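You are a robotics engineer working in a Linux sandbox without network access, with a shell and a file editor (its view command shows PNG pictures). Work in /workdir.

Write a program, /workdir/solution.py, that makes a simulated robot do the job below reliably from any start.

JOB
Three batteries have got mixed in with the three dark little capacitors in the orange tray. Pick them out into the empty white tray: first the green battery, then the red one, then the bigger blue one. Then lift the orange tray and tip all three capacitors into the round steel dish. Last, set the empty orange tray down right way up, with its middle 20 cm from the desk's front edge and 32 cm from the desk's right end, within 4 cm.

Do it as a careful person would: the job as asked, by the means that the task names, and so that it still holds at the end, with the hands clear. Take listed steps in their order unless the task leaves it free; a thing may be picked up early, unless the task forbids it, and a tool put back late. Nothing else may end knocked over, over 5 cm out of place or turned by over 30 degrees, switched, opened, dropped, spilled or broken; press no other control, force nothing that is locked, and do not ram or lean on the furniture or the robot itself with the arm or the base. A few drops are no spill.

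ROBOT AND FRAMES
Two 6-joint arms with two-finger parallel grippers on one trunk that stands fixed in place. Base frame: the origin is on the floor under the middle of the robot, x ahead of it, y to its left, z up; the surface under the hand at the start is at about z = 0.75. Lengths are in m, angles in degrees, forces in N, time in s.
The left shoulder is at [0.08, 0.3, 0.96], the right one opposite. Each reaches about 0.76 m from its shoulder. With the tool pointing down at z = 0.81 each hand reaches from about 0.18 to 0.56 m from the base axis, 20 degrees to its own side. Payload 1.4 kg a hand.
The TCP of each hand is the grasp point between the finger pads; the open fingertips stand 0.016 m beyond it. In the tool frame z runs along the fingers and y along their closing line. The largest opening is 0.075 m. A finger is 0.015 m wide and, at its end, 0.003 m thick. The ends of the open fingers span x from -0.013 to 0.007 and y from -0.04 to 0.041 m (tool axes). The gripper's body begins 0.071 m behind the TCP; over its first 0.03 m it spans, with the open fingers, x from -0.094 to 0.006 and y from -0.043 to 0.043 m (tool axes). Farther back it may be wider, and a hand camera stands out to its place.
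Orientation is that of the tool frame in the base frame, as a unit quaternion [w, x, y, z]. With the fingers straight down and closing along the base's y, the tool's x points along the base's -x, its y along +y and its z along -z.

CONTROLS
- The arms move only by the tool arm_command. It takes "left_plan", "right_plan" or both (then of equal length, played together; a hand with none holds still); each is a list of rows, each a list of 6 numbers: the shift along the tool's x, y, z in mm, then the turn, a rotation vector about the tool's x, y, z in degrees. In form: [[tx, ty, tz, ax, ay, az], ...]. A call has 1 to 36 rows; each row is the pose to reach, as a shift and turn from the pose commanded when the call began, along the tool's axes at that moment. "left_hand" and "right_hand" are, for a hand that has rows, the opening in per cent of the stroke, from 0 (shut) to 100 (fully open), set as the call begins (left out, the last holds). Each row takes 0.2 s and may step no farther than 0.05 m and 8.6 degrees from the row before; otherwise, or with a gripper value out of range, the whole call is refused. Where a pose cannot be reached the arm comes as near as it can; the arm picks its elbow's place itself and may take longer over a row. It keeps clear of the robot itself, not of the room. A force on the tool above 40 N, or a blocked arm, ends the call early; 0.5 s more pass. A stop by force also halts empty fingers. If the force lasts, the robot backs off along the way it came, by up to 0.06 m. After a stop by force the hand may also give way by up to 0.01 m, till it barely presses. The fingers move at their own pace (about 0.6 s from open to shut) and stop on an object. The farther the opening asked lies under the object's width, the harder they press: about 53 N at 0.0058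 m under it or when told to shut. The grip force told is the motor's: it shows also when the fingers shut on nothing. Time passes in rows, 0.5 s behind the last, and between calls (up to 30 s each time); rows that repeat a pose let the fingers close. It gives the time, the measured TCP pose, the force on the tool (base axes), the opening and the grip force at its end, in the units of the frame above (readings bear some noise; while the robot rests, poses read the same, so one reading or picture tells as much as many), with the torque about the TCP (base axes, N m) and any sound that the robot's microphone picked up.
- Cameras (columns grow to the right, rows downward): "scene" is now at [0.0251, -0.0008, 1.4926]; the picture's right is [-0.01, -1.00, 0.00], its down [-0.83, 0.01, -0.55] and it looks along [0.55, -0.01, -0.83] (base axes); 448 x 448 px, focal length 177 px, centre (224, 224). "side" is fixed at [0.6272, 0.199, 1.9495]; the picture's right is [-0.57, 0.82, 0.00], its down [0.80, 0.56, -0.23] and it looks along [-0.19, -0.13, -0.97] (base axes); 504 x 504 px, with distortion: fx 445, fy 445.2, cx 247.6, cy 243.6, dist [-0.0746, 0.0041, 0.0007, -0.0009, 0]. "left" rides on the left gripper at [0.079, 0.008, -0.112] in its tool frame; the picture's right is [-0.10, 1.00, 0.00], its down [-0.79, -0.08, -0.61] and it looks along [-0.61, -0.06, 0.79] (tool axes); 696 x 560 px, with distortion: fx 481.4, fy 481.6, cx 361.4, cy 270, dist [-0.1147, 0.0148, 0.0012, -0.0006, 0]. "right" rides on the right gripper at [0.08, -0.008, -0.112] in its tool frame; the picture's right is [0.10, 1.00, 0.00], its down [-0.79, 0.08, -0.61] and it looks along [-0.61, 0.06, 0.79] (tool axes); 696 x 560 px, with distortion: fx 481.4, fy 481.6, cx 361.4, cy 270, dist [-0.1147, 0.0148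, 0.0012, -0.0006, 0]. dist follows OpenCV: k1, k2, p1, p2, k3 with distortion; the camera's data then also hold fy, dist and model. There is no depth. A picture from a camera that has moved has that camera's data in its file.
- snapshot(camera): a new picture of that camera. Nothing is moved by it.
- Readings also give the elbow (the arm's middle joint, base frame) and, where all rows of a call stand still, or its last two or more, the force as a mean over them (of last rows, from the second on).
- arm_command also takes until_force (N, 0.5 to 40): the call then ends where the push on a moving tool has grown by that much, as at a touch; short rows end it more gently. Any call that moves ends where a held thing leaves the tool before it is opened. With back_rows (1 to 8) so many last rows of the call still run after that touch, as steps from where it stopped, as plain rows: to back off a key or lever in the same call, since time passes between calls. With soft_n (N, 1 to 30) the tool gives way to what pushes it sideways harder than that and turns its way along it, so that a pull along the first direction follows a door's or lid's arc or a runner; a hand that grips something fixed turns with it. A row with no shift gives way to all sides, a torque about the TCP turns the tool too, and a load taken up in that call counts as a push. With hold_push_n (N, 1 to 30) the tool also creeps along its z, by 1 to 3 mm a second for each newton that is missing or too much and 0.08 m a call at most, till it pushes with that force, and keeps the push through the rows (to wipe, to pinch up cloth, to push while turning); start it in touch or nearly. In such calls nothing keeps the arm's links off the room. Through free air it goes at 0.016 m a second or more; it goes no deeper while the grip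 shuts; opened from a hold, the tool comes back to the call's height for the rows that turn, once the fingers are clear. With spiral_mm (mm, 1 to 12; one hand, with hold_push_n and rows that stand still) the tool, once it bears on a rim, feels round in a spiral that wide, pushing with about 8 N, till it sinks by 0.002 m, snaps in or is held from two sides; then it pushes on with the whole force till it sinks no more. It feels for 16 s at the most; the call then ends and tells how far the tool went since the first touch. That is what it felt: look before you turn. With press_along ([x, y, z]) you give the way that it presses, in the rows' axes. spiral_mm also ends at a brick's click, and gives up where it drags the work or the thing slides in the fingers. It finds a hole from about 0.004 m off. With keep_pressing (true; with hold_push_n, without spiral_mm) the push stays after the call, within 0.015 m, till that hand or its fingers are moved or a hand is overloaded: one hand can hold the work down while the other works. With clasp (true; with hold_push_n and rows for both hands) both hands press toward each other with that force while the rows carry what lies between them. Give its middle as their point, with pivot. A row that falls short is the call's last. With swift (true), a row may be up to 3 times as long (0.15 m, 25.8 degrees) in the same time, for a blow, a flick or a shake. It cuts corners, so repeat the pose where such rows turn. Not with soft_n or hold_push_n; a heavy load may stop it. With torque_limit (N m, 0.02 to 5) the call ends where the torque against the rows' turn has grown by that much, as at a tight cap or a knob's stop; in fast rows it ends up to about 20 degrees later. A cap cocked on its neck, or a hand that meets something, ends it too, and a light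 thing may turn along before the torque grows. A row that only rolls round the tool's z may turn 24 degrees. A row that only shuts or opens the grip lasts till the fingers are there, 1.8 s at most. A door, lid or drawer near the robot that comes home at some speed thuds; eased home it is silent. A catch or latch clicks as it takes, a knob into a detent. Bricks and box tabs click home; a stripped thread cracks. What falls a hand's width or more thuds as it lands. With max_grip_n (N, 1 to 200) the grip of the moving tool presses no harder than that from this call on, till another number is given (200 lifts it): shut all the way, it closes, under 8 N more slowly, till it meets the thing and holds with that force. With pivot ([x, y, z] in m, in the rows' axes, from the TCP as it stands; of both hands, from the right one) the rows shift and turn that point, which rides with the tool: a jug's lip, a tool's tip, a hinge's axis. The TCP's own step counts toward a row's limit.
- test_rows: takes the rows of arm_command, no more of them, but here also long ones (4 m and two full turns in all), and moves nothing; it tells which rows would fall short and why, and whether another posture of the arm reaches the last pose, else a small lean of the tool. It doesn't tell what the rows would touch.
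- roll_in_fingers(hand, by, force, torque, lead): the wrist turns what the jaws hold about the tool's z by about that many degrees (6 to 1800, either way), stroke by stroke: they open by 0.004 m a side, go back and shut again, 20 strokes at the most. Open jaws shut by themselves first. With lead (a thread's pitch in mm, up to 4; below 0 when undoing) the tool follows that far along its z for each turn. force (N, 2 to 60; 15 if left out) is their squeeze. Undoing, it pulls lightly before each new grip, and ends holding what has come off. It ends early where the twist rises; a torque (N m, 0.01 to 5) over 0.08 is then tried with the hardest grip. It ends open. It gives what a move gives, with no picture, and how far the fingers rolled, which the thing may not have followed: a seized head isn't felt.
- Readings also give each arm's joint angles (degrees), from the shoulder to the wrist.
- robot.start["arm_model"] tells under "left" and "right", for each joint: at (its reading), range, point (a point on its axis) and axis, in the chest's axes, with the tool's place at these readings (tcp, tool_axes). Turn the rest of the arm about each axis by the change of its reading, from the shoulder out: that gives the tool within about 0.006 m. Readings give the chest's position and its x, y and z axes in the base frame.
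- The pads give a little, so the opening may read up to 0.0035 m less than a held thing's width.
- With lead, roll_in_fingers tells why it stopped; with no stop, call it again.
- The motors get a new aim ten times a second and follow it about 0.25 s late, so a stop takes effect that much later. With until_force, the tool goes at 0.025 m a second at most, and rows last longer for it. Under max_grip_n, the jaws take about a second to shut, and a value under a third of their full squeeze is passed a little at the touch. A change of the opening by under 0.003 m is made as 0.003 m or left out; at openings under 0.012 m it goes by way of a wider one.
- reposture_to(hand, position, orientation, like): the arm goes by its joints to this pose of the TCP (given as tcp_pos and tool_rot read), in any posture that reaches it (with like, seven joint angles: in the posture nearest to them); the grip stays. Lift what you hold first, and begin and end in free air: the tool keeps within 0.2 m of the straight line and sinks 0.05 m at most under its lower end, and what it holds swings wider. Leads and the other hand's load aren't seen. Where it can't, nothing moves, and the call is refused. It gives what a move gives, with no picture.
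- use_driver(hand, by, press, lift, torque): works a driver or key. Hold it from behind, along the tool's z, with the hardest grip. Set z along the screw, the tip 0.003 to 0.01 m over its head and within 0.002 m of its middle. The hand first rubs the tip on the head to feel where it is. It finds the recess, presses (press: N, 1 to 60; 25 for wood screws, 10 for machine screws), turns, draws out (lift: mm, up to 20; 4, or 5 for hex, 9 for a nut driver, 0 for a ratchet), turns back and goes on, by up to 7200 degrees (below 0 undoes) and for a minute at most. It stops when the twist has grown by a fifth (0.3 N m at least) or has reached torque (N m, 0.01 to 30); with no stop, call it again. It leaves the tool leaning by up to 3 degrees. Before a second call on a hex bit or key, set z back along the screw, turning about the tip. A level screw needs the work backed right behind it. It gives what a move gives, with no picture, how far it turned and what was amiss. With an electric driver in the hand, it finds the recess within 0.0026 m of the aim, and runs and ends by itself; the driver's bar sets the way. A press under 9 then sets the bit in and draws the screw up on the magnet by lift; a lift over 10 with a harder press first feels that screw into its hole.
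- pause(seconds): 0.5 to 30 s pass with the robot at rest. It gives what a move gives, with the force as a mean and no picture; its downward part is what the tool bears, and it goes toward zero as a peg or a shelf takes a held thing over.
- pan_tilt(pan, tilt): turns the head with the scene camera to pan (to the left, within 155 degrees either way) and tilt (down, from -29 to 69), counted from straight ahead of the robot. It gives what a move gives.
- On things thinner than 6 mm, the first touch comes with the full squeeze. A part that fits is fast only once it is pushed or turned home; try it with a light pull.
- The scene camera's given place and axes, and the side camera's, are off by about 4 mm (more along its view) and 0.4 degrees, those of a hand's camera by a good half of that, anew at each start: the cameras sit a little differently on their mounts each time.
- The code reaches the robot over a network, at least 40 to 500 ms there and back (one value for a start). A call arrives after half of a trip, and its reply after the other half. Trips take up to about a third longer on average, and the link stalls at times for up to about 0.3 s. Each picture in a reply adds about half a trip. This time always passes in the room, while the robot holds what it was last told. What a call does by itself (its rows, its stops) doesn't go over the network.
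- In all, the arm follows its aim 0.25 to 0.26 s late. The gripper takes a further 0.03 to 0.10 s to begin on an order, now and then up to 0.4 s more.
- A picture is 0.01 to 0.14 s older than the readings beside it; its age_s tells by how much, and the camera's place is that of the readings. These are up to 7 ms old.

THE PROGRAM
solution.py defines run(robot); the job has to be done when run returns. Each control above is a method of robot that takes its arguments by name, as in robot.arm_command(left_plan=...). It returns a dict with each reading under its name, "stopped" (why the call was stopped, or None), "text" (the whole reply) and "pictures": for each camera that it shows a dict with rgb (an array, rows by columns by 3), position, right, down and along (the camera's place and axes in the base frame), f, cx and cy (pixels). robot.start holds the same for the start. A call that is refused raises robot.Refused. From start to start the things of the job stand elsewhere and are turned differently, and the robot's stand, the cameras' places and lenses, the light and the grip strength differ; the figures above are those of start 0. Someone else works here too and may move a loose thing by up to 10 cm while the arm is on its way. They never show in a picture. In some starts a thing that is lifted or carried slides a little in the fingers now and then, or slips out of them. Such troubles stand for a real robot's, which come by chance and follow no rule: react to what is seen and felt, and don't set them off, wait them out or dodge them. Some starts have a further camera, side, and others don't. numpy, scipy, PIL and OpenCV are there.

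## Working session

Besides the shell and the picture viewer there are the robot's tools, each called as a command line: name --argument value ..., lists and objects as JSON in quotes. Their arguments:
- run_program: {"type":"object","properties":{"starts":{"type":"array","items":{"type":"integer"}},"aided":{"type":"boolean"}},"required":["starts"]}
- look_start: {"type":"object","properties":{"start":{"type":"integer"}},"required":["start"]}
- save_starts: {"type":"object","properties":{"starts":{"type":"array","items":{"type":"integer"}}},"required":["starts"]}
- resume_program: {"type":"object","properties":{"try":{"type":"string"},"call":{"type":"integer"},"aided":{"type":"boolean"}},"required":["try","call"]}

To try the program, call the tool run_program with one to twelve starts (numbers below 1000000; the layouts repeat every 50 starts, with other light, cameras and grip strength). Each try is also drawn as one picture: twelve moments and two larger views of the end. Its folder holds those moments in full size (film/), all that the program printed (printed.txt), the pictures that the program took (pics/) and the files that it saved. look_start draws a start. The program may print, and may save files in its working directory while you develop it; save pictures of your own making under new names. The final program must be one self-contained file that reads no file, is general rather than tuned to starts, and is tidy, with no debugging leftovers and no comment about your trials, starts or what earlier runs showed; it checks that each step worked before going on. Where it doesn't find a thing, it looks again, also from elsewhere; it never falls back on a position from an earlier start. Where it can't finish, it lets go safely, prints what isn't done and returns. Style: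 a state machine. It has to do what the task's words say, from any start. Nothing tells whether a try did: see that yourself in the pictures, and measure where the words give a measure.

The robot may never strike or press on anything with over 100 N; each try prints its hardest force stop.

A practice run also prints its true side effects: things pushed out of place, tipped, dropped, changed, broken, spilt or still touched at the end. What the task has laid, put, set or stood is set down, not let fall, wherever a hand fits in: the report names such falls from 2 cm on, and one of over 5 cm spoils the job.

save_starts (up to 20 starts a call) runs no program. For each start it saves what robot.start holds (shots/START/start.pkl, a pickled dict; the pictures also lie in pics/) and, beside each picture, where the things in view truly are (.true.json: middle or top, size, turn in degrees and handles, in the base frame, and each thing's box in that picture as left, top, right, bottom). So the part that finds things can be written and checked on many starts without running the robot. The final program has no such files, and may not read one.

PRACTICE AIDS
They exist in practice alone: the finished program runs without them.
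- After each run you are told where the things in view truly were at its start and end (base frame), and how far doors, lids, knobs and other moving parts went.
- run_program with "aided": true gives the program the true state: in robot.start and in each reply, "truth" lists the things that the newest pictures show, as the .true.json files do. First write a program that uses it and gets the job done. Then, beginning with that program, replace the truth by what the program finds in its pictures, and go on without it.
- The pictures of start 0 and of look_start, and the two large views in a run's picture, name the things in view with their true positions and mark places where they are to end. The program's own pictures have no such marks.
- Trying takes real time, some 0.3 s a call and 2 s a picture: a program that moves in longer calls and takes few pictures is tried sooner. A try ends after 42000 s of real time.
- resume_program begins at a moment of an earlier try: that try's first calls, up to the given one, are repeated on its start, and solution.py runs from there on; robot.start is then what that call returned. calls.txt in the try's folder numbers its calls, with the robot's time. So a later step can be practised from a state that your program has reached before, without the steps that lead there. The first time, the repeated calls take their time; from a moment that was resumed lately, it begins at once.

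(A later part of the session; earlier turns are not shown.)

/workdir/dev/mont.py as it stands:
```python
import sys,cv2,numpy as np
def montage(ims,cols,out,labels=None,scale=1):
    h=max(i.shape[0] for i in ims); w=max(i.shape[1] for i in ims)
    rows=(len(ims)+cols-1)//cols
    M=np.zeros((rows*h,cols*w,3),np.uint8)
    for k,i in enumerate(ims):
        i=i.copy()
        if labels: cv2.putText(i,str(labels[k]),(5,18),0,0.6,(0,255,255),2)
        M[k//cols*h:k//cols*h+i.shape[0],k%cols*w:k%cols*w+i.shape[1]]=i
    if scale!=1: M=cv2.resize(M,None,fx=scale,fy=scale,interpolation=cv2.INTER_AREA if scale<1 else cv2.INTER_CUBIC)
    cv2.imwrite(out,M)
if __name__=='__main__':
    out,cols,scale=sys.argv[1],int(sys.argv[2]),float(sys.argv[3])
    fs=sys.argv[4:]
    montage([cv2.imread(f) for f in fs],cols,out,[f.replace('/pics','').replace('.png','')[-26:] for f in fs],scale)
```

View /workdir/dev/m1.png

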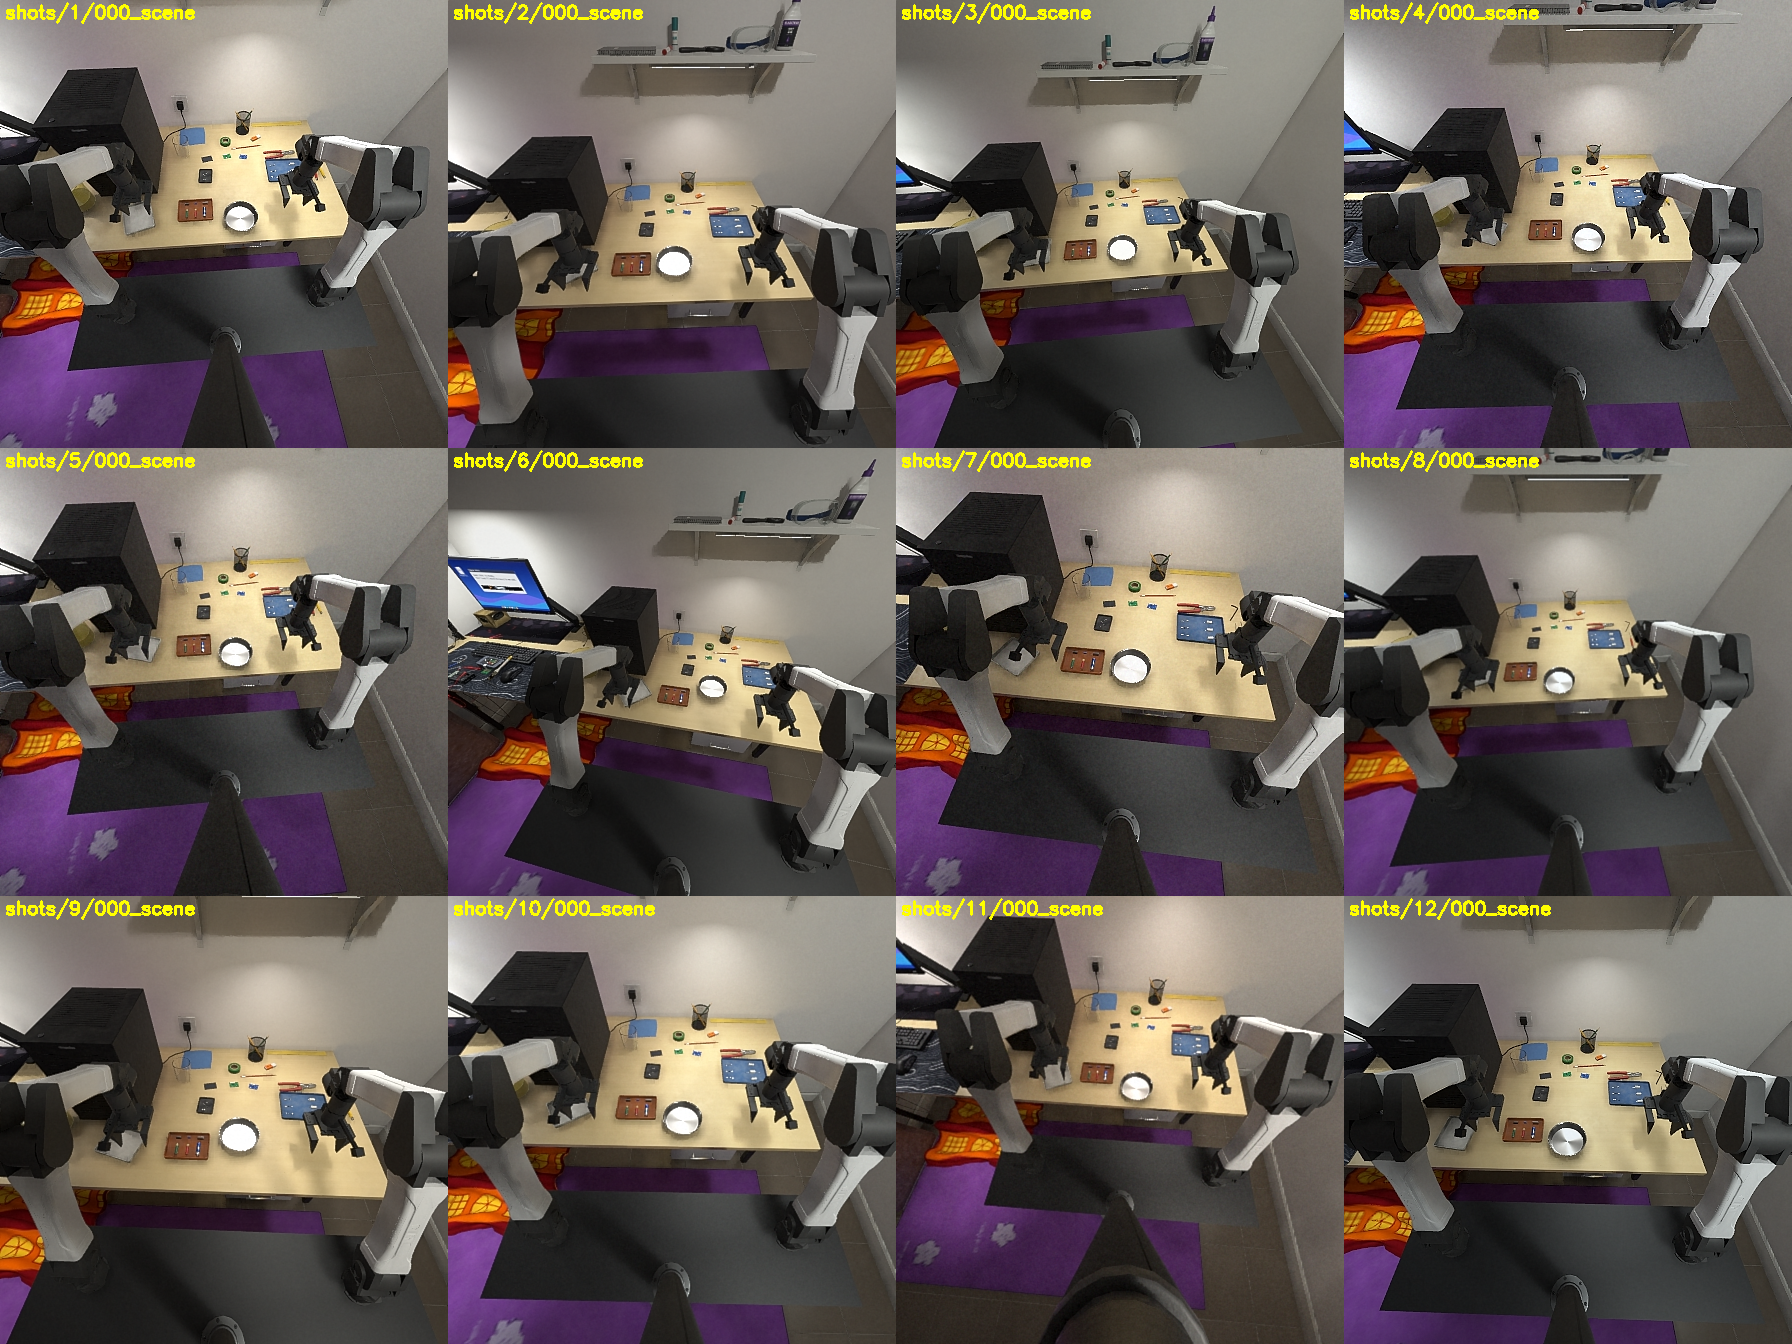

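View /workdir/dev/m2.png

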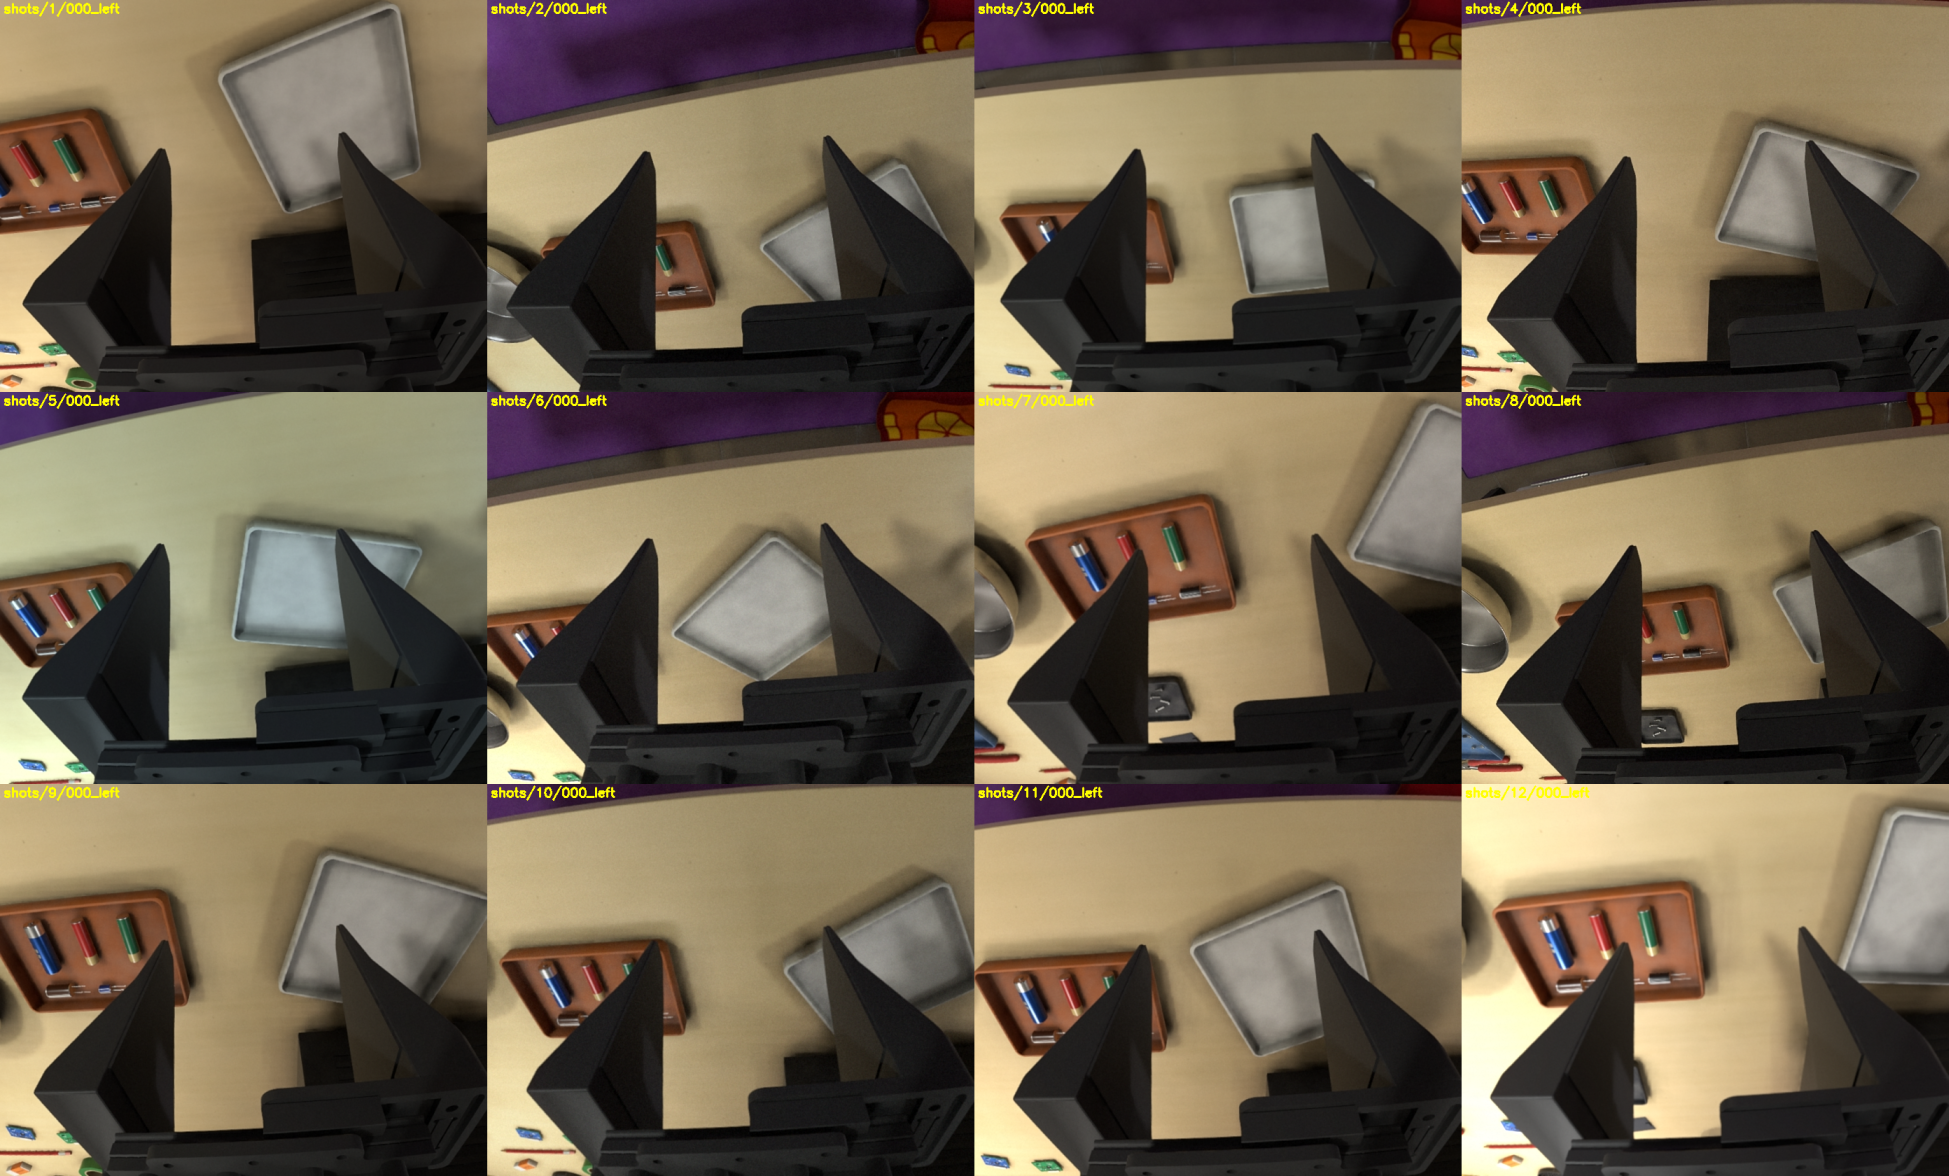

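View /workdir/dev/m3.png

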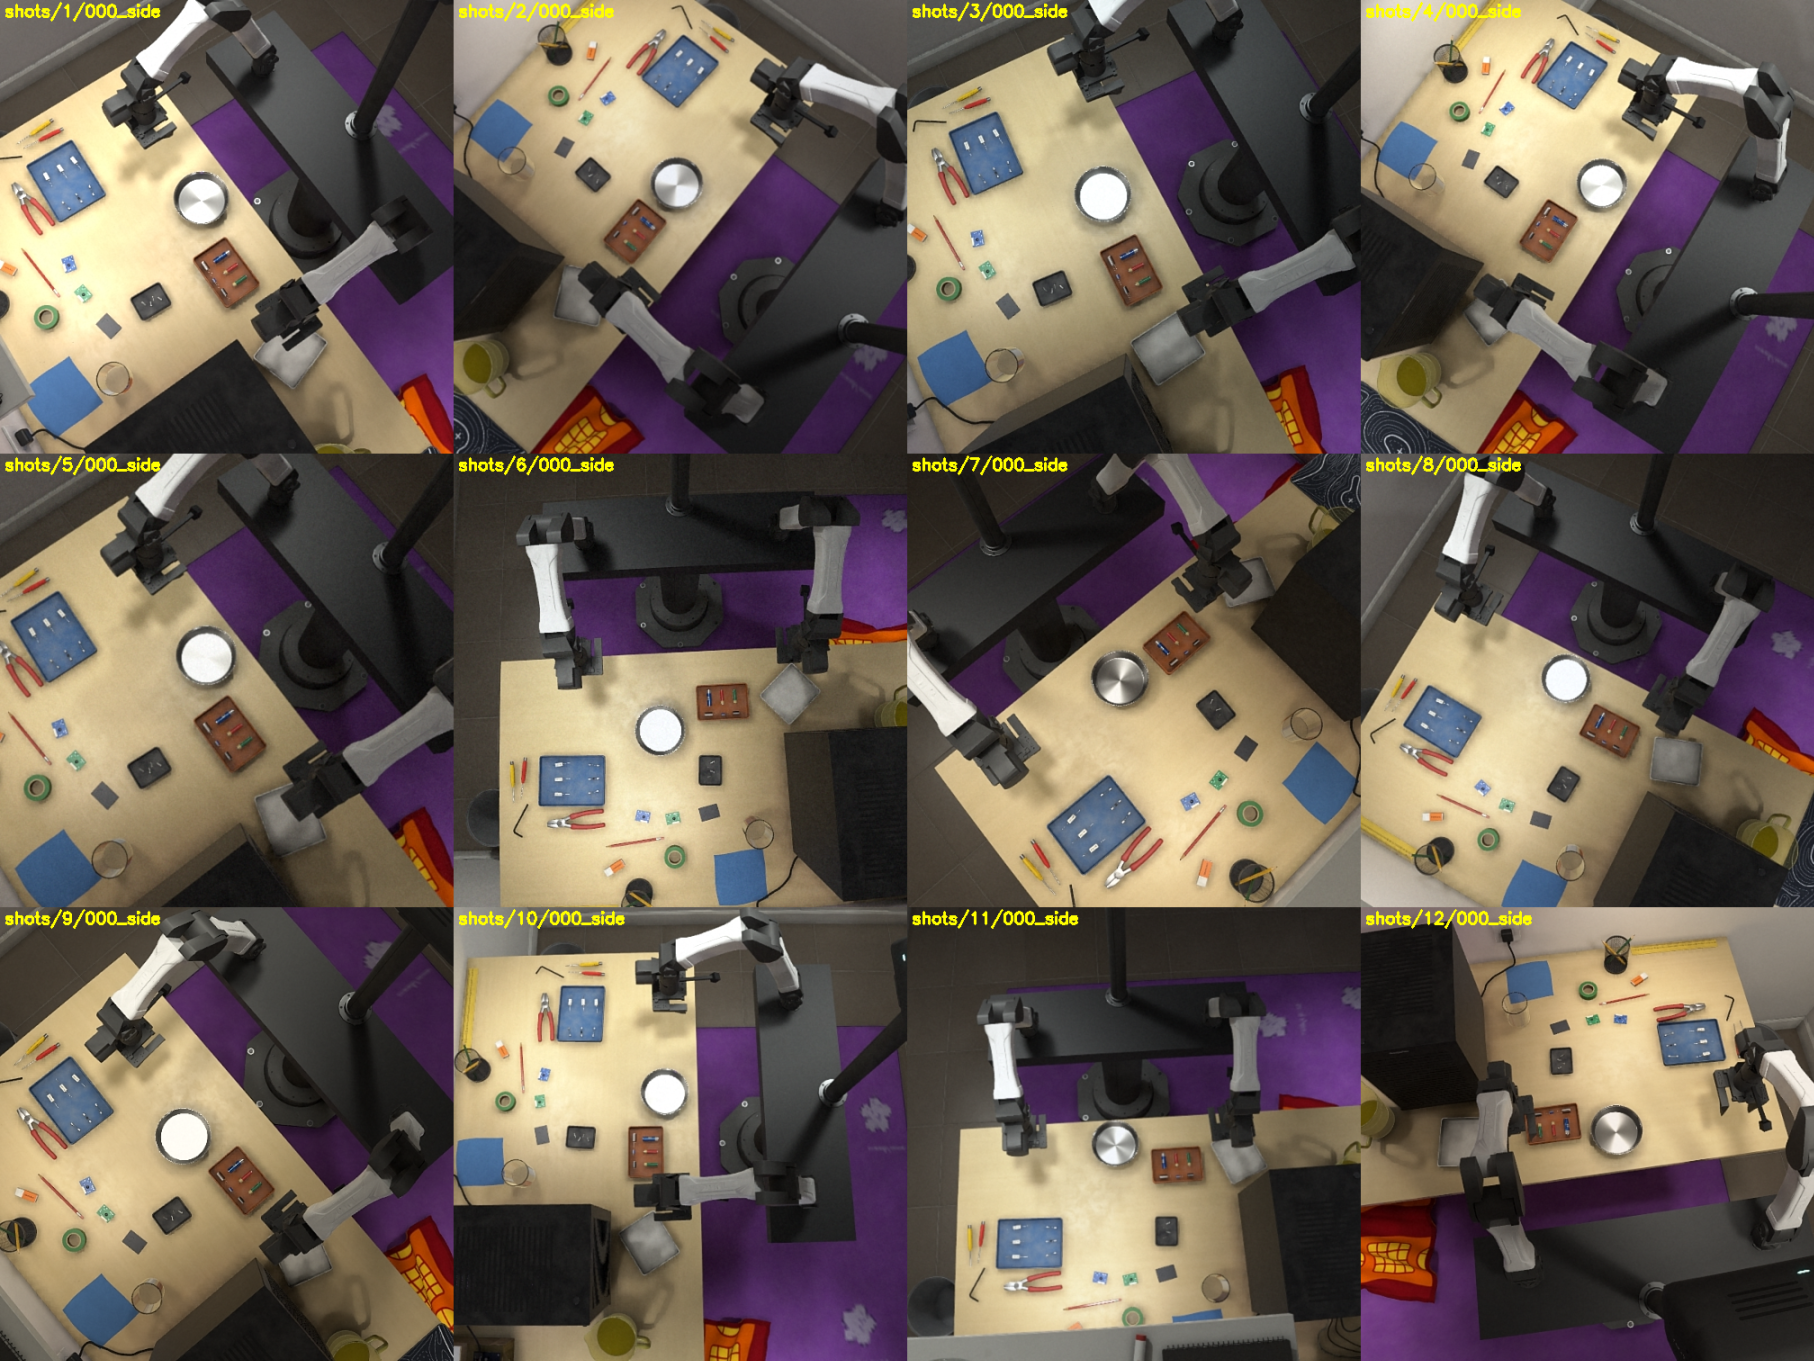

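```bash
cd /workdir && cat > dev/kin.py <<'E'
import pickle,numpy as np
from scipy.spatial.transform import Rotation as Rot
from scipy.optimize import least_squares
def rotv(v): return Rot.from_rotvec(v).as_matrix()
def rx(a): return rotv([np.radians(a),0,0])
def ry(a): return rotv([0,np.radians(a),0])
def rz(a): return rotv([0,0,np.radians(a)])
def pose(R,p):
    T=np.eye(4);T[:3,:3]=R;T[:3,3]=p;return T
DOWN=np.diag([-1.,1,-1])
class Kin:
    def __init__(s,start,side):
        m=start['arm_model'][side]
        C=np.array(start['chest axes']).T; c=np.array(start['chest position'])
        idx=[i for i in range(7) if m['range'][i][1]>m['range'][i][0]]
        s.idx=idx
        s.at=np.array(m['at'])[idx]; s.rng=np.array(m['range'])[idx]
        s.pt=np.array(m['point'])[idx]@C.T+c
        ax=np.array(m['axis'])[idx]@C.T; s.ax=ax/np.linalg.norm(ax,axis=1)[:,None]
        s.T0=pose(Rot.from_matrix(C@np.array(m['tool_axes']).T).as_matrix(),C@np.array(m['tcp'])+c)
        s.K=[np.array([[0,-a[2],a[1]],[a[2],0,-a[0]],[-a[1],a[0],0]]) for a in s.ax]
    def fk(s,q,full=False):
        R=np.eye(3);t=np.zeros(3);P=[];A=[]
        for i in range(6):
            P.append(R@s.pt[i]+t);A.append(R@s.ax[i])
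            a=np.radians(q[i]-s.at[i]);K=s.K[i]
            Ri=np.eye(3)+np.sin(a)*K+(1-np.cos(a))*K@K
            t=R@(s.pt[i]-Ri@s.pt[i])+t;R=R@Ri
        T=pose(R,t)@s.T0
        return (T,np.array(P),np.array(A)) if full else T
    def ik(s,T,q0=None,margin=0,it=60):
        q=np.array(s.at if q0 is None else q0,float)
        for _ in range(it):
            F,P,A=s.fk(q,True)
            e=np.r_[T[:3,3]-F[:3,3],0.2*Rot.from_matrix(T[:3,:3]@F[:3,:3].T).as_rotvec()]
            n=np.linalg.norm(e)
            if n<1e-4:break
            J=np.r_[np.cross(A,F[:3,3]-P).T,0.2*A.T]
            d=np.degrees(np.linalg.solve(J.T@J+(1e-5+0.02*n)*np.eye(6),J.T@e))
            q=np.clip(q+d*min(1,25/np.abs(d).max()),s.rng[:,0]+margin,s.rng[:,1]-margin)
        return q,n
S0=pickle.load(open('/workdir/shots/0/start.pkl','rb'))
KL,KR=Kin(S0,'left'),Kin(S0,'right')
if __name__=='__main__':
    np.set_printoptions(precision=1,suppress=True)
    for x in (.455,.505,.555,.585):
        for y in (.06,.14,.24,.4,.49):
            out=[]
            for th in (0,10,20,30,40):
                q,e=KL.ik(pose(ry(-th)@DOWN,[x,y,.772]))
                out.append('%5.0f'%q[2] if e<1e-3 else '  -  ')
            print(x,y,*out, q)
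E
python3 dev/kin.py; python3 - <<'E'
import cv2
im=cv2.imread('/workdir/shots/12/pics/000_left.png')[120:340,30:370]
im2=cv2.imread('/workdir/shots/7/pics/000_left.png')[130:350,60:400]
cv2.imwrite('/workdir/dev/m1.png',cv2.resize(cv2.hconcat([im,im2]),None,fx=2.8,fy=2.8,interpolation=cv2.INTER_CUBIC))
E
```

```text
0.455 0.06    55    74    88   101   111 [ 36.7  38.  111.   -2.9 112.6  29.7]
0.455 0.14    72    88   102   113   124 [ 26.4  31.7 123.8 -12.4 106.6  20.8]
0.455 0.24    82    97   110   122   133 [ 10.5  27.2 132.9 -19.7  96.7   8.1]
0.455 0.4    80    95   108   120   130 [-17.3  28.5 130.2 -17.4  79.  -13.4]
0.455 0.49    67    83    97   109   119 [-30.6  33.8 119.5  -9.1  70.9 -24.3]
0.505 0.06   -      50    71    86    99 [ 32.8  44.5  98.7   1.6 110.4  26.3]
0.505 0.14    45    69    86   100   111 [ 23.2  38.3 111.2  -7.2 104.7  18.2]
0.505 0.24    60    79    95   108   120 [  9.1  34.1 119.8 -13.6  95.9   7. ]
0.505 0.4    56    76    92   106   117 [-15.1  35.4 117.3 -11.7  80.4 -11.7]
0.505 0.49    35    63    81    95   107 [-27.1  40.4 107.1  -4.2  73.  -21.4]
0.555 0.06   -     -      46    69    84 [ 29.6  52.1  83.9   7.9 108.5  23.5]
0.555 0.14   -      38    66    83    97 [ 20.7  45.8  96.9  -0.7 103.2  16.2]
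0.555 0.24   -      55    76    92   105 [  8.1  41.6 105.4  -6.7  95.2   6.2]
0.555 0.4   -      51    73    90   103 [-13.4  42.8 102.9  -5.   81.5 -10.3]
0.555 0.49   -      22    60    79    93 [-24.3  47.8  92.6   2.1  74.7 -19. ]
0.585 0.06   -     -     -      54    73 [ 27.9  57.5  73.2  12.7 107.5  22.1]
0.585 0.14   -     -      49    71    87 [ 19.5  50.8  87.    3.8 102.4  15.2]
0.585 0.24   -      26    62    81    96 [ 7.5 46.5 95.9 -2.1 94.8  5.8]
0.585 0.4   -     -      59    78    93 [-12.5  47.7  93.3  -0.3  82.   -9.6]
0.585 0.49   -     -      40    66    83 [-22.8  52.9  82.6   6.7  75.6 -17.9]
```

View /workdir/dev/m1.png

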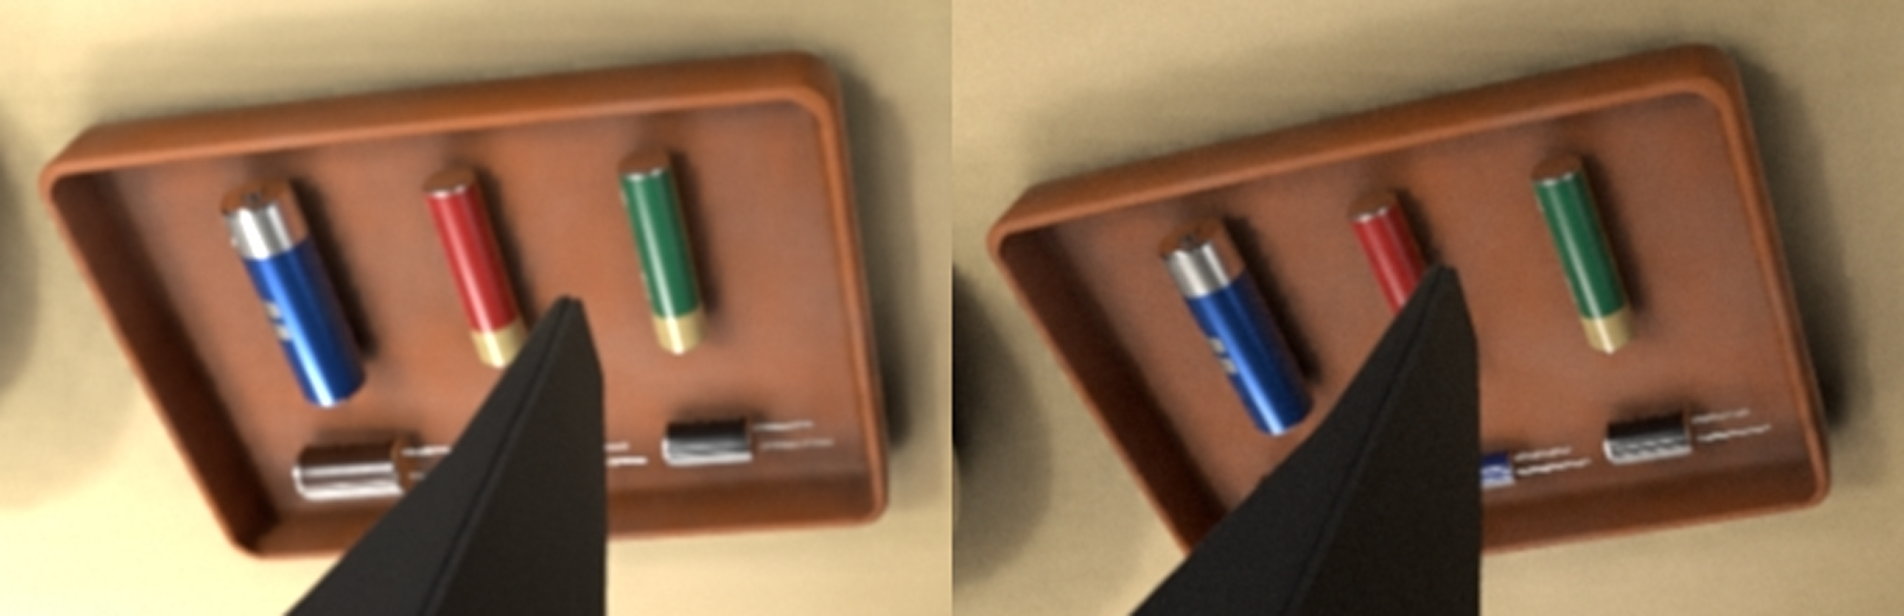

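```bash
cd /workdir && cat > dev/base.py <<'E'
import pickle, numpy as np, cv2
from scipy.spatial.transform import Rotation as Rot
np.set_printoptions(precision=4,suppress=True,linewidth=200)
def rotv(v): return Rot.from_rotvec(v).as_matrix()
def rx(a): return rotv([np.radians(a),0,0])
def ry(a): return rotv([0,np.radians(a),0])
def rz(a): return rotv([0,0,np.radians(a)])
def pose(R,p):
    T=np.eye(4);T[:3,:3]=R;T[:3,3]=p;return T
inv=np.linalg.inv
DOWN=np.diag([-1.,1,-1])
def logR(R): return Rot.from_matrix(R).as_rotvec()
class Arm:
    def __init__(s,robot,side):
        s.r,s.side=robot,side; s.last=robot.start; s.cmd=s.read(); s.log=[]
    def read(s):
        w,x,y,z=s.last[s.side+'_tool_rot']
        return pose(Rot.from_quat([x,y,z,w]).as_matrix(),s.last[s.side+'_tcp_pos'])
    def move(s,*Ts,step=0.03,turn=6,hold=1,hand=None,**kw):
        path=[];A=s.cmd
        for T in Ts:
            v=logR(A[:3,:3].T@T[:3,:3]);d=T[:3,3]-A[:3,3]
            n=max(1,int(np.ceil(max(np.linalg.norm(d)/step,np.degrees(np.linalg.norm(v))/turn))))
            path+=[pose(A[:3,:3]@rotv(v*k/n),A[:3,3]+d*k/n) for k in range(1,n+1)];A=T
        path+=[A]*hold
        while path:
            part,path=path[:36],path[36:]
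            rows=[]
            for T in part:
                D=inv(s.cmd)@T; rows.append([*map(float,D[:3,3]*1000),*map(float,np.degrees(logR(D[:3,:3])))])
            a={s.side+'_plan':rows}
            if hand is not None:a[s.side+'_hand']=hand
            s.last=s.r.arm_command(**a,**kw); s.cmd=part[-1]
            if s.last['stopped']: print('STOP',s.last['stopped']);break
        s.report()
        return s.last
    def report(s):
        R=s.read()
        print(s.side,'t',s.last['clock'],'cmd',s.cmd[:3,3],'err mm',(R[:3,3]-s.cmd[:3,3])*1000,'deg',np.degrees(logR(R[:3,:3]@s.cmd[:3,:3].T)).round(1),'F',s.last[s.side+'_wrist_force'],'w',s.last[s.side+'_grip_width'],s.last[s.side+'_grasp_force'],'q',s.last[s.side+'_joint angles'],'pics',list(s.last.get('pictures',{})))
LOG=[]
def snap(robot,cam,tag=''):
    r=robot.snapshot(camera=cam); LOG.append((tag,cam,r)); return r
def dump(): pickle.dump(LOG,open('log.pkl','wb'))
def truth(robot,name):
    return [t for t in robot.start['truth'] if t['name']==name]
E
cat dev/base.py > solution.py; cat >> solution.py <<'E'
def run(robot):
    print([m for m in dir(robot) if not m.startswith('_')])
    print(type(robot.start['truth']))
    L=Arm(robot,'left');R=Arm(robot,'right')
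    o=np.array(truth(robot,'capacitor tray')[0]['centre'])
    w=np.array(truth(robot,'battery tray')[0]['centre'])
    r=L.move(pose(ry(-20)@DOWN,[o[0]-.05,o[1],.88]))
    print(r['text']);print(r.keys())
    r=snap(robot,'left');print(r['text'],r.keys())
    snap(robot,'scene')
    L.move(pose(ry(-20)@DOWN,[o[0]+.03,o[1],.88]),hand=35);snap(robot,'left')
    L.move(pose(ry(-20)@DOWN,[o[0]+.03,o[1],.83]),hand=0);snap(robot,'left')
    L.move(pose(ry(-20)@DOWN,[o[0]-.015,o[1],.81]),hand=100);snap(robot,'left')
    L.move(pose(ry(-20)@DOWN,[o[0]-.015,o[1],.81]),hand=40);snap(robot,'left')
    for d in (2,2,2,2,2,-2,-2,-2,-2,-2):
        T=L.cmd.copy();T[1,3]+=d/1000;L.move(T)
    for d in (2,2,2,2,2,-2,-2,-2,-2,-2):
        T=L.cmd.copy();T[2,3]+=d/1000;L.move(T)
    L.move(pose(ry(-20)@DOWN,[w[0]-.03,w[1],.87]),hand=100);snap(robot,'left')
    L.move(pose(ry(-10)@DOWN,[.25,.45,.92]));snap(robot,'scene')
    dump()
E
```

```text
(no output)
```

run_program --starts '[0]' --aided true

```text
start 0: the program ran to its end; ended at 32 s after 35 calls; force stops 0; side effects: none; picture: runs/004_start0/film.png
truly, at the start (base frame, m): small battery middle [0.505, 0.24, 0.759], turned 0.0 degrees; battery tray middle [0.516, 0.413, 0.758], turned -27.0 degrees; small battery middle [0.505, 0.2, 0.759], turned 0.0 degrees; aa battery middle [0.505, 0.16, 0.761], turned 0.0 degrees; capacitor tray middle [0.52, 0.2, 0.76], turned -90.0 degrees; steel parts dish middle [0.468, 0.028, 0.771], turned 178.0 degrees; capacitor middle [0.555, 0.249, 0.759], turned -90.0 degrees; capacitor middle [0.558, 0.209, 0.758], turned -90.0 degrees; capacitor middle [0.555, 0.164, 0.76], turned -90.0 degrees; bare desk strip top [0.48, 0.07, 0.75], turned -90.0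 degrees; power resistor middle [0.686, -0.308, 0.758], turned -84.0 degrees; glass fuse middle [0.692, -0.202, 0.757], turned -98.0 degrees; precision screwdriver middle [0.723, -0.421, 0.756], turned -6.0 degrees; power resistor middle [0.73, -0.31, 0.758], turned -89.0 degrees; parts tray middle [0.735, -0.27, 0.758], turned -92.0 degrees; precision screwdriver middle [0.733, -0.454, 0.756], turned 3.0 degrees
truly, at the end (base frame, m): small battery middle [0.505, 0.24, 0.759], turned 0.0 degrees; battery tray middle [0.516, 0.413, 0.758], turned -27.0 degrees; small battery middle [0.505, 0.2, 0.759], turned 0.0 degrees; aa battery middle [0.505, 0.16, 0.761], turned 0.0 degrees; capacitor tray middle [0.52, 0.2, 0.76], turned -90.0 degrees; steel parts dish middle [0.468, 0.028, 0.771], turned 178.0 degrees; capacitor middle [0.555, 0.249, 0.759], turned -90.0 degrees; capacitor middle [0.558, 0.209, 0.758], turned -90.0 degrees; capacitor middle [0.555, 0.164, 0.76], turned -90.0 degrees; bare desk strip top [0.48, 0.07, 0.75], turned -90.0 degrees; power resistor middle [0.686, -0.308, 0.758], turned -84.0 degrees; glass fuse middle [0.692, -0.202, 0.757], turned -98.0 degrees; precision screwdriver middle [0.723, -0.421, 0.756], turned -6.0 degrees; power resistor middle [0.73, -0.31, 0.758], turned -89.0 degrees; parts tray middle [0.735, -0.27, 0.758], turned -92.0 degrees; precision screwdriver middle [0.733, -0.454, 0.756], turned 3.0 degrees
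2.2, 40.4, 0.0, 90.3, 30.4, 94.2, 11.5] pics []
left t 15.5 cmd [0.505 0.204 0.81 ] err mm [-1.8  2.7 -4.8] deg [0.2 0.7 0.2] F [1.1, -0.5, -0.6] w 0.0303 0.1 q [12.3, 40.4, 0.0, 90.3, 30.4, 94.2, 11.7] pics []
left t 16.5 cmd [0.505 0.202 0.81 ] err mm [-1.9  3.6 -4.5] deg [0.1 0.7 0.1] F [0.1, 0.2, -1.5] w 0.0303 0.1 q [12.4, 40.4, 0.0, 90.3, 30.4, 94.2, 11.8] pics []
left t 17.5 cmd [0.505 0.2   0.81 ] err mm [-1.5  2.8 -3.8] deg [-0.   0.7  0.1] F [-2.5, 0.8, -1.5] w 0.0303 0.1 q [12.8, 40.4, 0.0, 90.1, 30.5, 94.3, 12.1] pics []
left t 18.4 cmd [0.505 0.2   0.812] err mm [-2.3  2.6 -5.6] deg [-0.   0.7  0.1] F [-0.2, 0.8, -1.9] w 0.0303 0.0 q [12.8, 40.4, 0.0, 90.0, 30.7, 94.3, 12.2] pics []
left t 19.4 cmd [0.505 0.2   0.814] err mm [-2.2  2.6 -6.8] deg [0.1 0.8 0.1] F [-1.0, 1.0, -2.2] w 0.0303 0.1 q [12.8, 40.4, 0.0, 89.8, 31.1, 94.3, 12.2] pics []
left t 20.4 cmd [0.505 0.2   0.816] err mm [-3.   2.7 -8.1] deg [0.1 1.1 0. ] F [-0.4, 0.9, -2.1] w 0.0303 0.2 q [12.8, 40.4, 0.0, 89.7, 31.5, 94.3, 12.2] pics []
left t 21.4 cmd [0.505 0.2   0.818] err mm [-3.1  2.7 -8.9] deg [0.2 1.2 0. ] F [0.5, 0.9, -1.4] w 0.0303 0.1 q [12.8, 40.3, 0.0, 89.4, 31.9, 94.3, 12.2] pics []
left t 22.3 cmd [0.505 0.2   0.82 ] err mm [-2.7  2.5 -9. ] deg [0.1 1.1 0. ] F [-0.3, 1.5, -3.1] w 0.0303 0.0 q [12.8, 40.1, 0.0, 89.3, 32.2, 94.3, 12.2] pics []
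left t 23.3 cmd [0.505 0.2   0.818] err mm [-2.6  2.4 -7. ] deg [0.1 1.1 0. ] F [-0.3, 0.5, -1.6] w 0.0303 0.1 q [12.8, 40.1, 0.0, 89.3, 32.1, 94.3, 12.2] pics []
left t 24.3 cmd [0.505 0.2   0.816] err mm [-1.8  2.3 -4.9] deg [0.1 0.9 0. ] F [2.1, -0.4, -1.2] w 0.0303 0.0 q [12.8, 40.1, 0.0, 89.3, 31.9, 94.3, 12.2] pics []
left t 25.3 cmd [0.505 0.2   0.814] err mm [-0.2  1.8 -2.8] deg [-0.   0.5  0.1] F [3.1, 0.3, 0.9] w 0.0303 0.0 q [12.8, 40.1, 0.0, 89.3, 31.5, 94.3, 12.2] pics []
left t 26.2 cmd [0.505 0.2   0.812] err mm [-0.2  1.8 -1.1] deg [-0.   0.4  0.1] F [3.0, -0.1, 0.0] w 0.0303 0.1 q [12.9, 40.1, 0.0, 89.4, 31.3, 94.3, 12.2] pics []
left t 27.2 cmd [0.505 0.2   0.81 ] err mm [0.6 1.2 0.4] deg [-0.1  0.2  0.1] F [3.0, -0.5, 0.4] w 0.0303 0.1 q [12.9, 40.2, 0.0, 89.5, 30.9, 94.3, 12.2] pics []
left t 29.6 cmd [0.486 0.413 0.87 ] err mm [-1.  -0.1 -5.4] deg [ 0.2  0.7 -0.1] F [-1.9, -1.5, -0.9] w 0.0751 0.0 q [-15.3, 32.6, 0.0, 88.9, 39.8, 85.2, -14.5] pics []
left t 32.3 cmd [0.25 0.45 0.92] err mm [4.4 0.8 0. ] deg [0.1 0.  0.1] F [1.5, 0.7, 1.8] w 0.0751 0.0 q [-35.7, -4.0, 0.0, 121.2, 54.6, 84.3, -35.3] pics []
```

```bash
cd /workdir && ls runs/004_start0 runs/004_start0/pics; head -c 5000 runs/004_start0/printed.txt; head -8 runs/004_start0/calls.txt | cut -c1-300; python3 dev/mont.py dev/m1.png 3 0.95 runs/004_start0/pics/*_left.png
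```

```text
runs/004_start0:
calls.txt
film
film.png
log.pkl
pics
printed.txt
solution.py

runs/004_start0/pics:
000_left.json
000_left.png
000_right.json
000_right.png
000_scene.json
000_scene.png
000_side.json
000_side.png
002_left.json
002_left.png
003_scene.json
003_scene.png
005_left.json
005_left.png
007_left.json
007_left.png
009_left.json
009_left.png
012_left.json
012_left.png
038_left.json
038_left.png
040_scene.json
040_scene.png
['Refused', 'start']
<class 'list'>
left t 1.8 cmd [0.47 0.2  0.88] err mm [0.3 1.4 4.3] deg [-0.2 -0.1 -0. ] F [0.8, 0.0, 2.0] w 0.0751 0.1 q [13.9, 26.8, 0.0, 93.1, 40.4, 94.4, 13.1] pics []
clock: 1.8
left_tcp_pos: [0.4703, 0.2014, 0.8843]
left_tool_rot: [0.175, 0.0, 0.985, -0.002]
left_wrist_force: [0.8, 0.0, 2.0]
left_wrist_torque: [0.03, 0.07, 0.0]
left_grip_width: 0.0751
left_grasp_force: 0.1
left_joint angles: [13.9, 26.8, 0.0, 93.1, 40.4, 94.4, 13.1]
left_elbow: [0.1952, 0.2659, 1.1962]
right_tcp_pos: [0.3979, -0.3027, 0.8847]
right_tool_rot: [0.003, 0.0, 1.0, -0.003]
right_wrist_force: [0.1, 0.2, 0.2]
right_wrist_torque: [-0.01, 0.01, 0.0]
right_grip_width: 0.0751
right_grasp_force: 0.1
right_joint angles: [-0.2, 26.7, 0.0, 93.3, 59.8, 90.4, -0.2]
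right_elbow: [0.1989, -0.301, 1.1959]
left joints allow a turn about the tool's z of: [130.0, -100.0]
chest position: [-0.0002, -0.0002, 0.96]
chest axes: [[1.0, 0.0, 0.0], [0.0, 1.0, 0.0], [0.0, 0.0, 1.0]]
head pan, tilt: [-0.6, 56.6]
dict_keys(['stopped', 'text', 'clock', 'left_tcp_pos', 'left_tool_rot', 'left_wrist_force', 'left_wrist_torque', 'left_grip_width', 'left_grasp_force', 'left_joint angles', 'left_elbow', 'right_tcp_pos', 'right_tool_rot', 'right_wrist_force', 'right_wrist_torque', 'right_grip_width', 'right_grasp_force', 'right_joint angles', 'right_elbow', "left joints allow a turn about the tool's z of", 'chest position', 'chest axes', 'head pan, tilt', 'truth', 'pictures'])
taken dict_keys(['stopped', 'text', 'taken', 'truth', 'pictures'])
left t 3.4 cmd [0.55 0.2  0.88] err mm [-0.5 -1.6  2.3] deg [-0.  -0.5  0.2] F [-12.4, 2.2, -2.5] w 0.0263 0.0 q [12.1, 45.0, 0.0, 64.2, 50.8, 94.2, 11.5] pics []
left t 4.8 cmd [0.55 0.2  0.83] err mm [ 0.8 -1.8  5.9] deg [-0.  -0.7  0.2] F [0.4, -0.4, 1.1] w 0.0 37.7 q [12.1, 47.4, 0.0, 70.7, 41.7, 94.2, 11.5] pics []
left t 6.3 cmd [0.505 0.2   0.81 ] err mm [-0.5  3.5 -4.2] deg [0.2 0.5 0. ] F [7.4, -2.3, 0.2] w 0.0751 0.0 q [12.7, 40.7, 0.0, 89.6, 30.8, 94.4, 12.0] pics []
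left t 7.6 cmd [0.505 0.2   0.81 ] err mm [-1.5  2.9 -5.4] deg [0.1 0.5 0. ] F [4.4, -0.6, -0.7] w 0.0303 0.1 q [12.8, 40.6, 0.0, 90.0, 30.5, 94.4, 12.1] pics []
left t 8.7 cmd [0.505 0.202 0.81 ] err mm [-1.3  1.7 -5. ] deg [0.1 0.5 0.1] F [4.7, -0.5, 0.5] w 0.0303 0.2 q [12.7, 40.6, 0.0, 90.0, 30.5, 94.4, 12.1] pics []
left t 9.7 cmd [0.505 0.204 0.81 ] err mm [-1.4  0.8 -5.1] deg [0.2 0.7 0.3] F [4.0, -0.7, -0.3] w 0.0303 0.0 q [12.5, 40.6, 0.0, 90.1, 30.4, 94.3, 12.0] pics []
left t 10.6 cmd [0.505 0.206 0.81 ] err mm [-1.3 -0.7 -4.9] deg [0.2 0.7 0.3] F [5.5, -1.3, -1.0] w 0.0303 0.0 q [12.5, 40.6, 0.0, 90.1, 30.4, 94.3, 12.0] pics []
left t 11.6 cmd [0.505 0.208 0.81 ] err mm [-1.3 -0.2 -5.7] deg [0.2 0.7 0.2] F [4.4, -2.1, -1.4] w 0.0303 0.2 q [12.2, 40.5, 0.0, 90.2, 30.4, 94.3, 11.7] pics []
left t 12.6 cmd [0.505 0.21  0.81 ] err mm [-1.4 -0.8 -4.5] deg [0.2 0.7 0.3] F [4.5, -2.6, -1.3] w 0.0303 0.2 q [12.0, 40.4, 0.0, 90.3, 30.4, 94.2, 11.5] pics []
left t 13.6 cmd [0.505 0.208 0.81 ] err mm [-1.5 -0.  -5. ] deg [0.2 0.7 0. ] F [-0.8, 0.0, -0.6] w 0.0303 0.1 q [12.2, 40.4, 0.0, 90.3, 30.4, 94.2, 11.5] pics []
left t 14.5 cmd [0.505 0.206 0.81 ] err mm [-1.4  1.8 -4.8] deg [0.2 0.7 0. ] F [1.2, 0.4, -2.1] w 0.0303 0.0 q [12.2, 40.4, 0.0, 90.3, 30.4, 94.2, 11.5] pics []
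left t 15.5 cmd [0.505 0.204 0.81 ] err mm [-1.8  2.7 -4.8] deg [0.2 0.7 0.2] F [1.1, -0.5, -0.6] w 0.0303 0.1 q [12.3, 40.4, 0.0, 90.3, 30.4, 94.2, 11.7] pics []
left t 16.5 cmd [0.505 0.202 0.81 ] err mm [-1.9  3.6 -4.5] deg [0.1 0.7 0.1] F [0.1, 0.2, -1.5] w 0.0303 0.1 q [12.4, 40.4, 0.0, 90.3, 30.4, 94.2, 11.8] pics []
left t 17.5 cmd [0.505 0.2   0.81 ] err mm [-1.5  2.8 -3.8] deg [-0.   0.7  0.1] F [-2.5, 0.8, -1.5] w 0.0303 0.1 q [12.8, 40.4, 0.0, 90.1, 30.5, 94.3, 12.1] pics []
left t 18.4 cmd [0.505 0.2   0.812] err mm [-2.3  2.6 -5.6] deg [-0.   0.7  0.1] F [-0.2, 0.8, -1.9] w 0.0303 0.0 q [12.8, 40.4, 0.0, 90.0, 30.7, 94.3, 12.2] pics []
left t 19.4 cmd [0.505 0.2   0.814] err mm [-2.2  2.6 -6.8] deg [0.1 0.8 0.1] F [-1.0, 1.0, -2.2] w 0.0303 0.1 q [12.8, 40.4, 0.0, 89.8, 31.1, 94.3, 12.2] pics []
left t 20.4 cmd [0.505 0.2   0.816] err mm [-3.   2.7 -8.1] deg [0.1 1.1 0. ] F [-0.4, 0.9, -2.1] w 0.0303 0.2 q [12.8, 40.4, 0.0, 89.7, 31.5, 94.3, 12.2] pics []
left t 21.4 cmd [0.505 0.2   0.818] err mm [-3.1  2.7 -8.9] deg [0.2 1.2 0. ] F [0.5, 0.9, -1.4] w 0.0303 0.1 q [12.8, 40.3, 0.0, 89.4, 31.9, 94.3, 12.2] pics []
left t 22.3 cmd [0.505 0.2   0.82 ] err mm [-2.7  2.5 -9. ] deg [0.1 1.1 0. ] F [-0.3, 1.5, -3.1] w 0.0303 0.0 q [12.8, 40.1, 0.0, 89.3, 32.2, 94.3, 12.2] pics []
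left t 23.3 cmd [0.505 0.2   0.818] err mm [-2.6  2.4 -7. ] deg [0.1 1.1 0. ] F [-0.3, 0.5, -1.6] w 0.0303 0.1 q [12.8, 40.1, 0.0, 89.3, 32.1, 94.3, 12.2] pics []
left t 24.3 cmd [0.505 0.2   0.816] err mm [-1.8  2.3 -4.9] deg [0.1 0.9 0. ] F [2.1, -0.4, -1.2] w 0.0303 0.0 q [12.8, 40.1, 0.0, 89.3, 31.9, 94.3, 12.2] pics []
left t 25.3 cmd [0.505 0.2   0.814] err mm [-0.21 1.8 s arm_command
2 1.9 s snapshot
3 2.0 s snapshot
4 3.4 s arm_command
5 3.5 s snapshot
6 4.8 s arm_command
7 5.0 s snapshot
8 6.3 s arm_command
```

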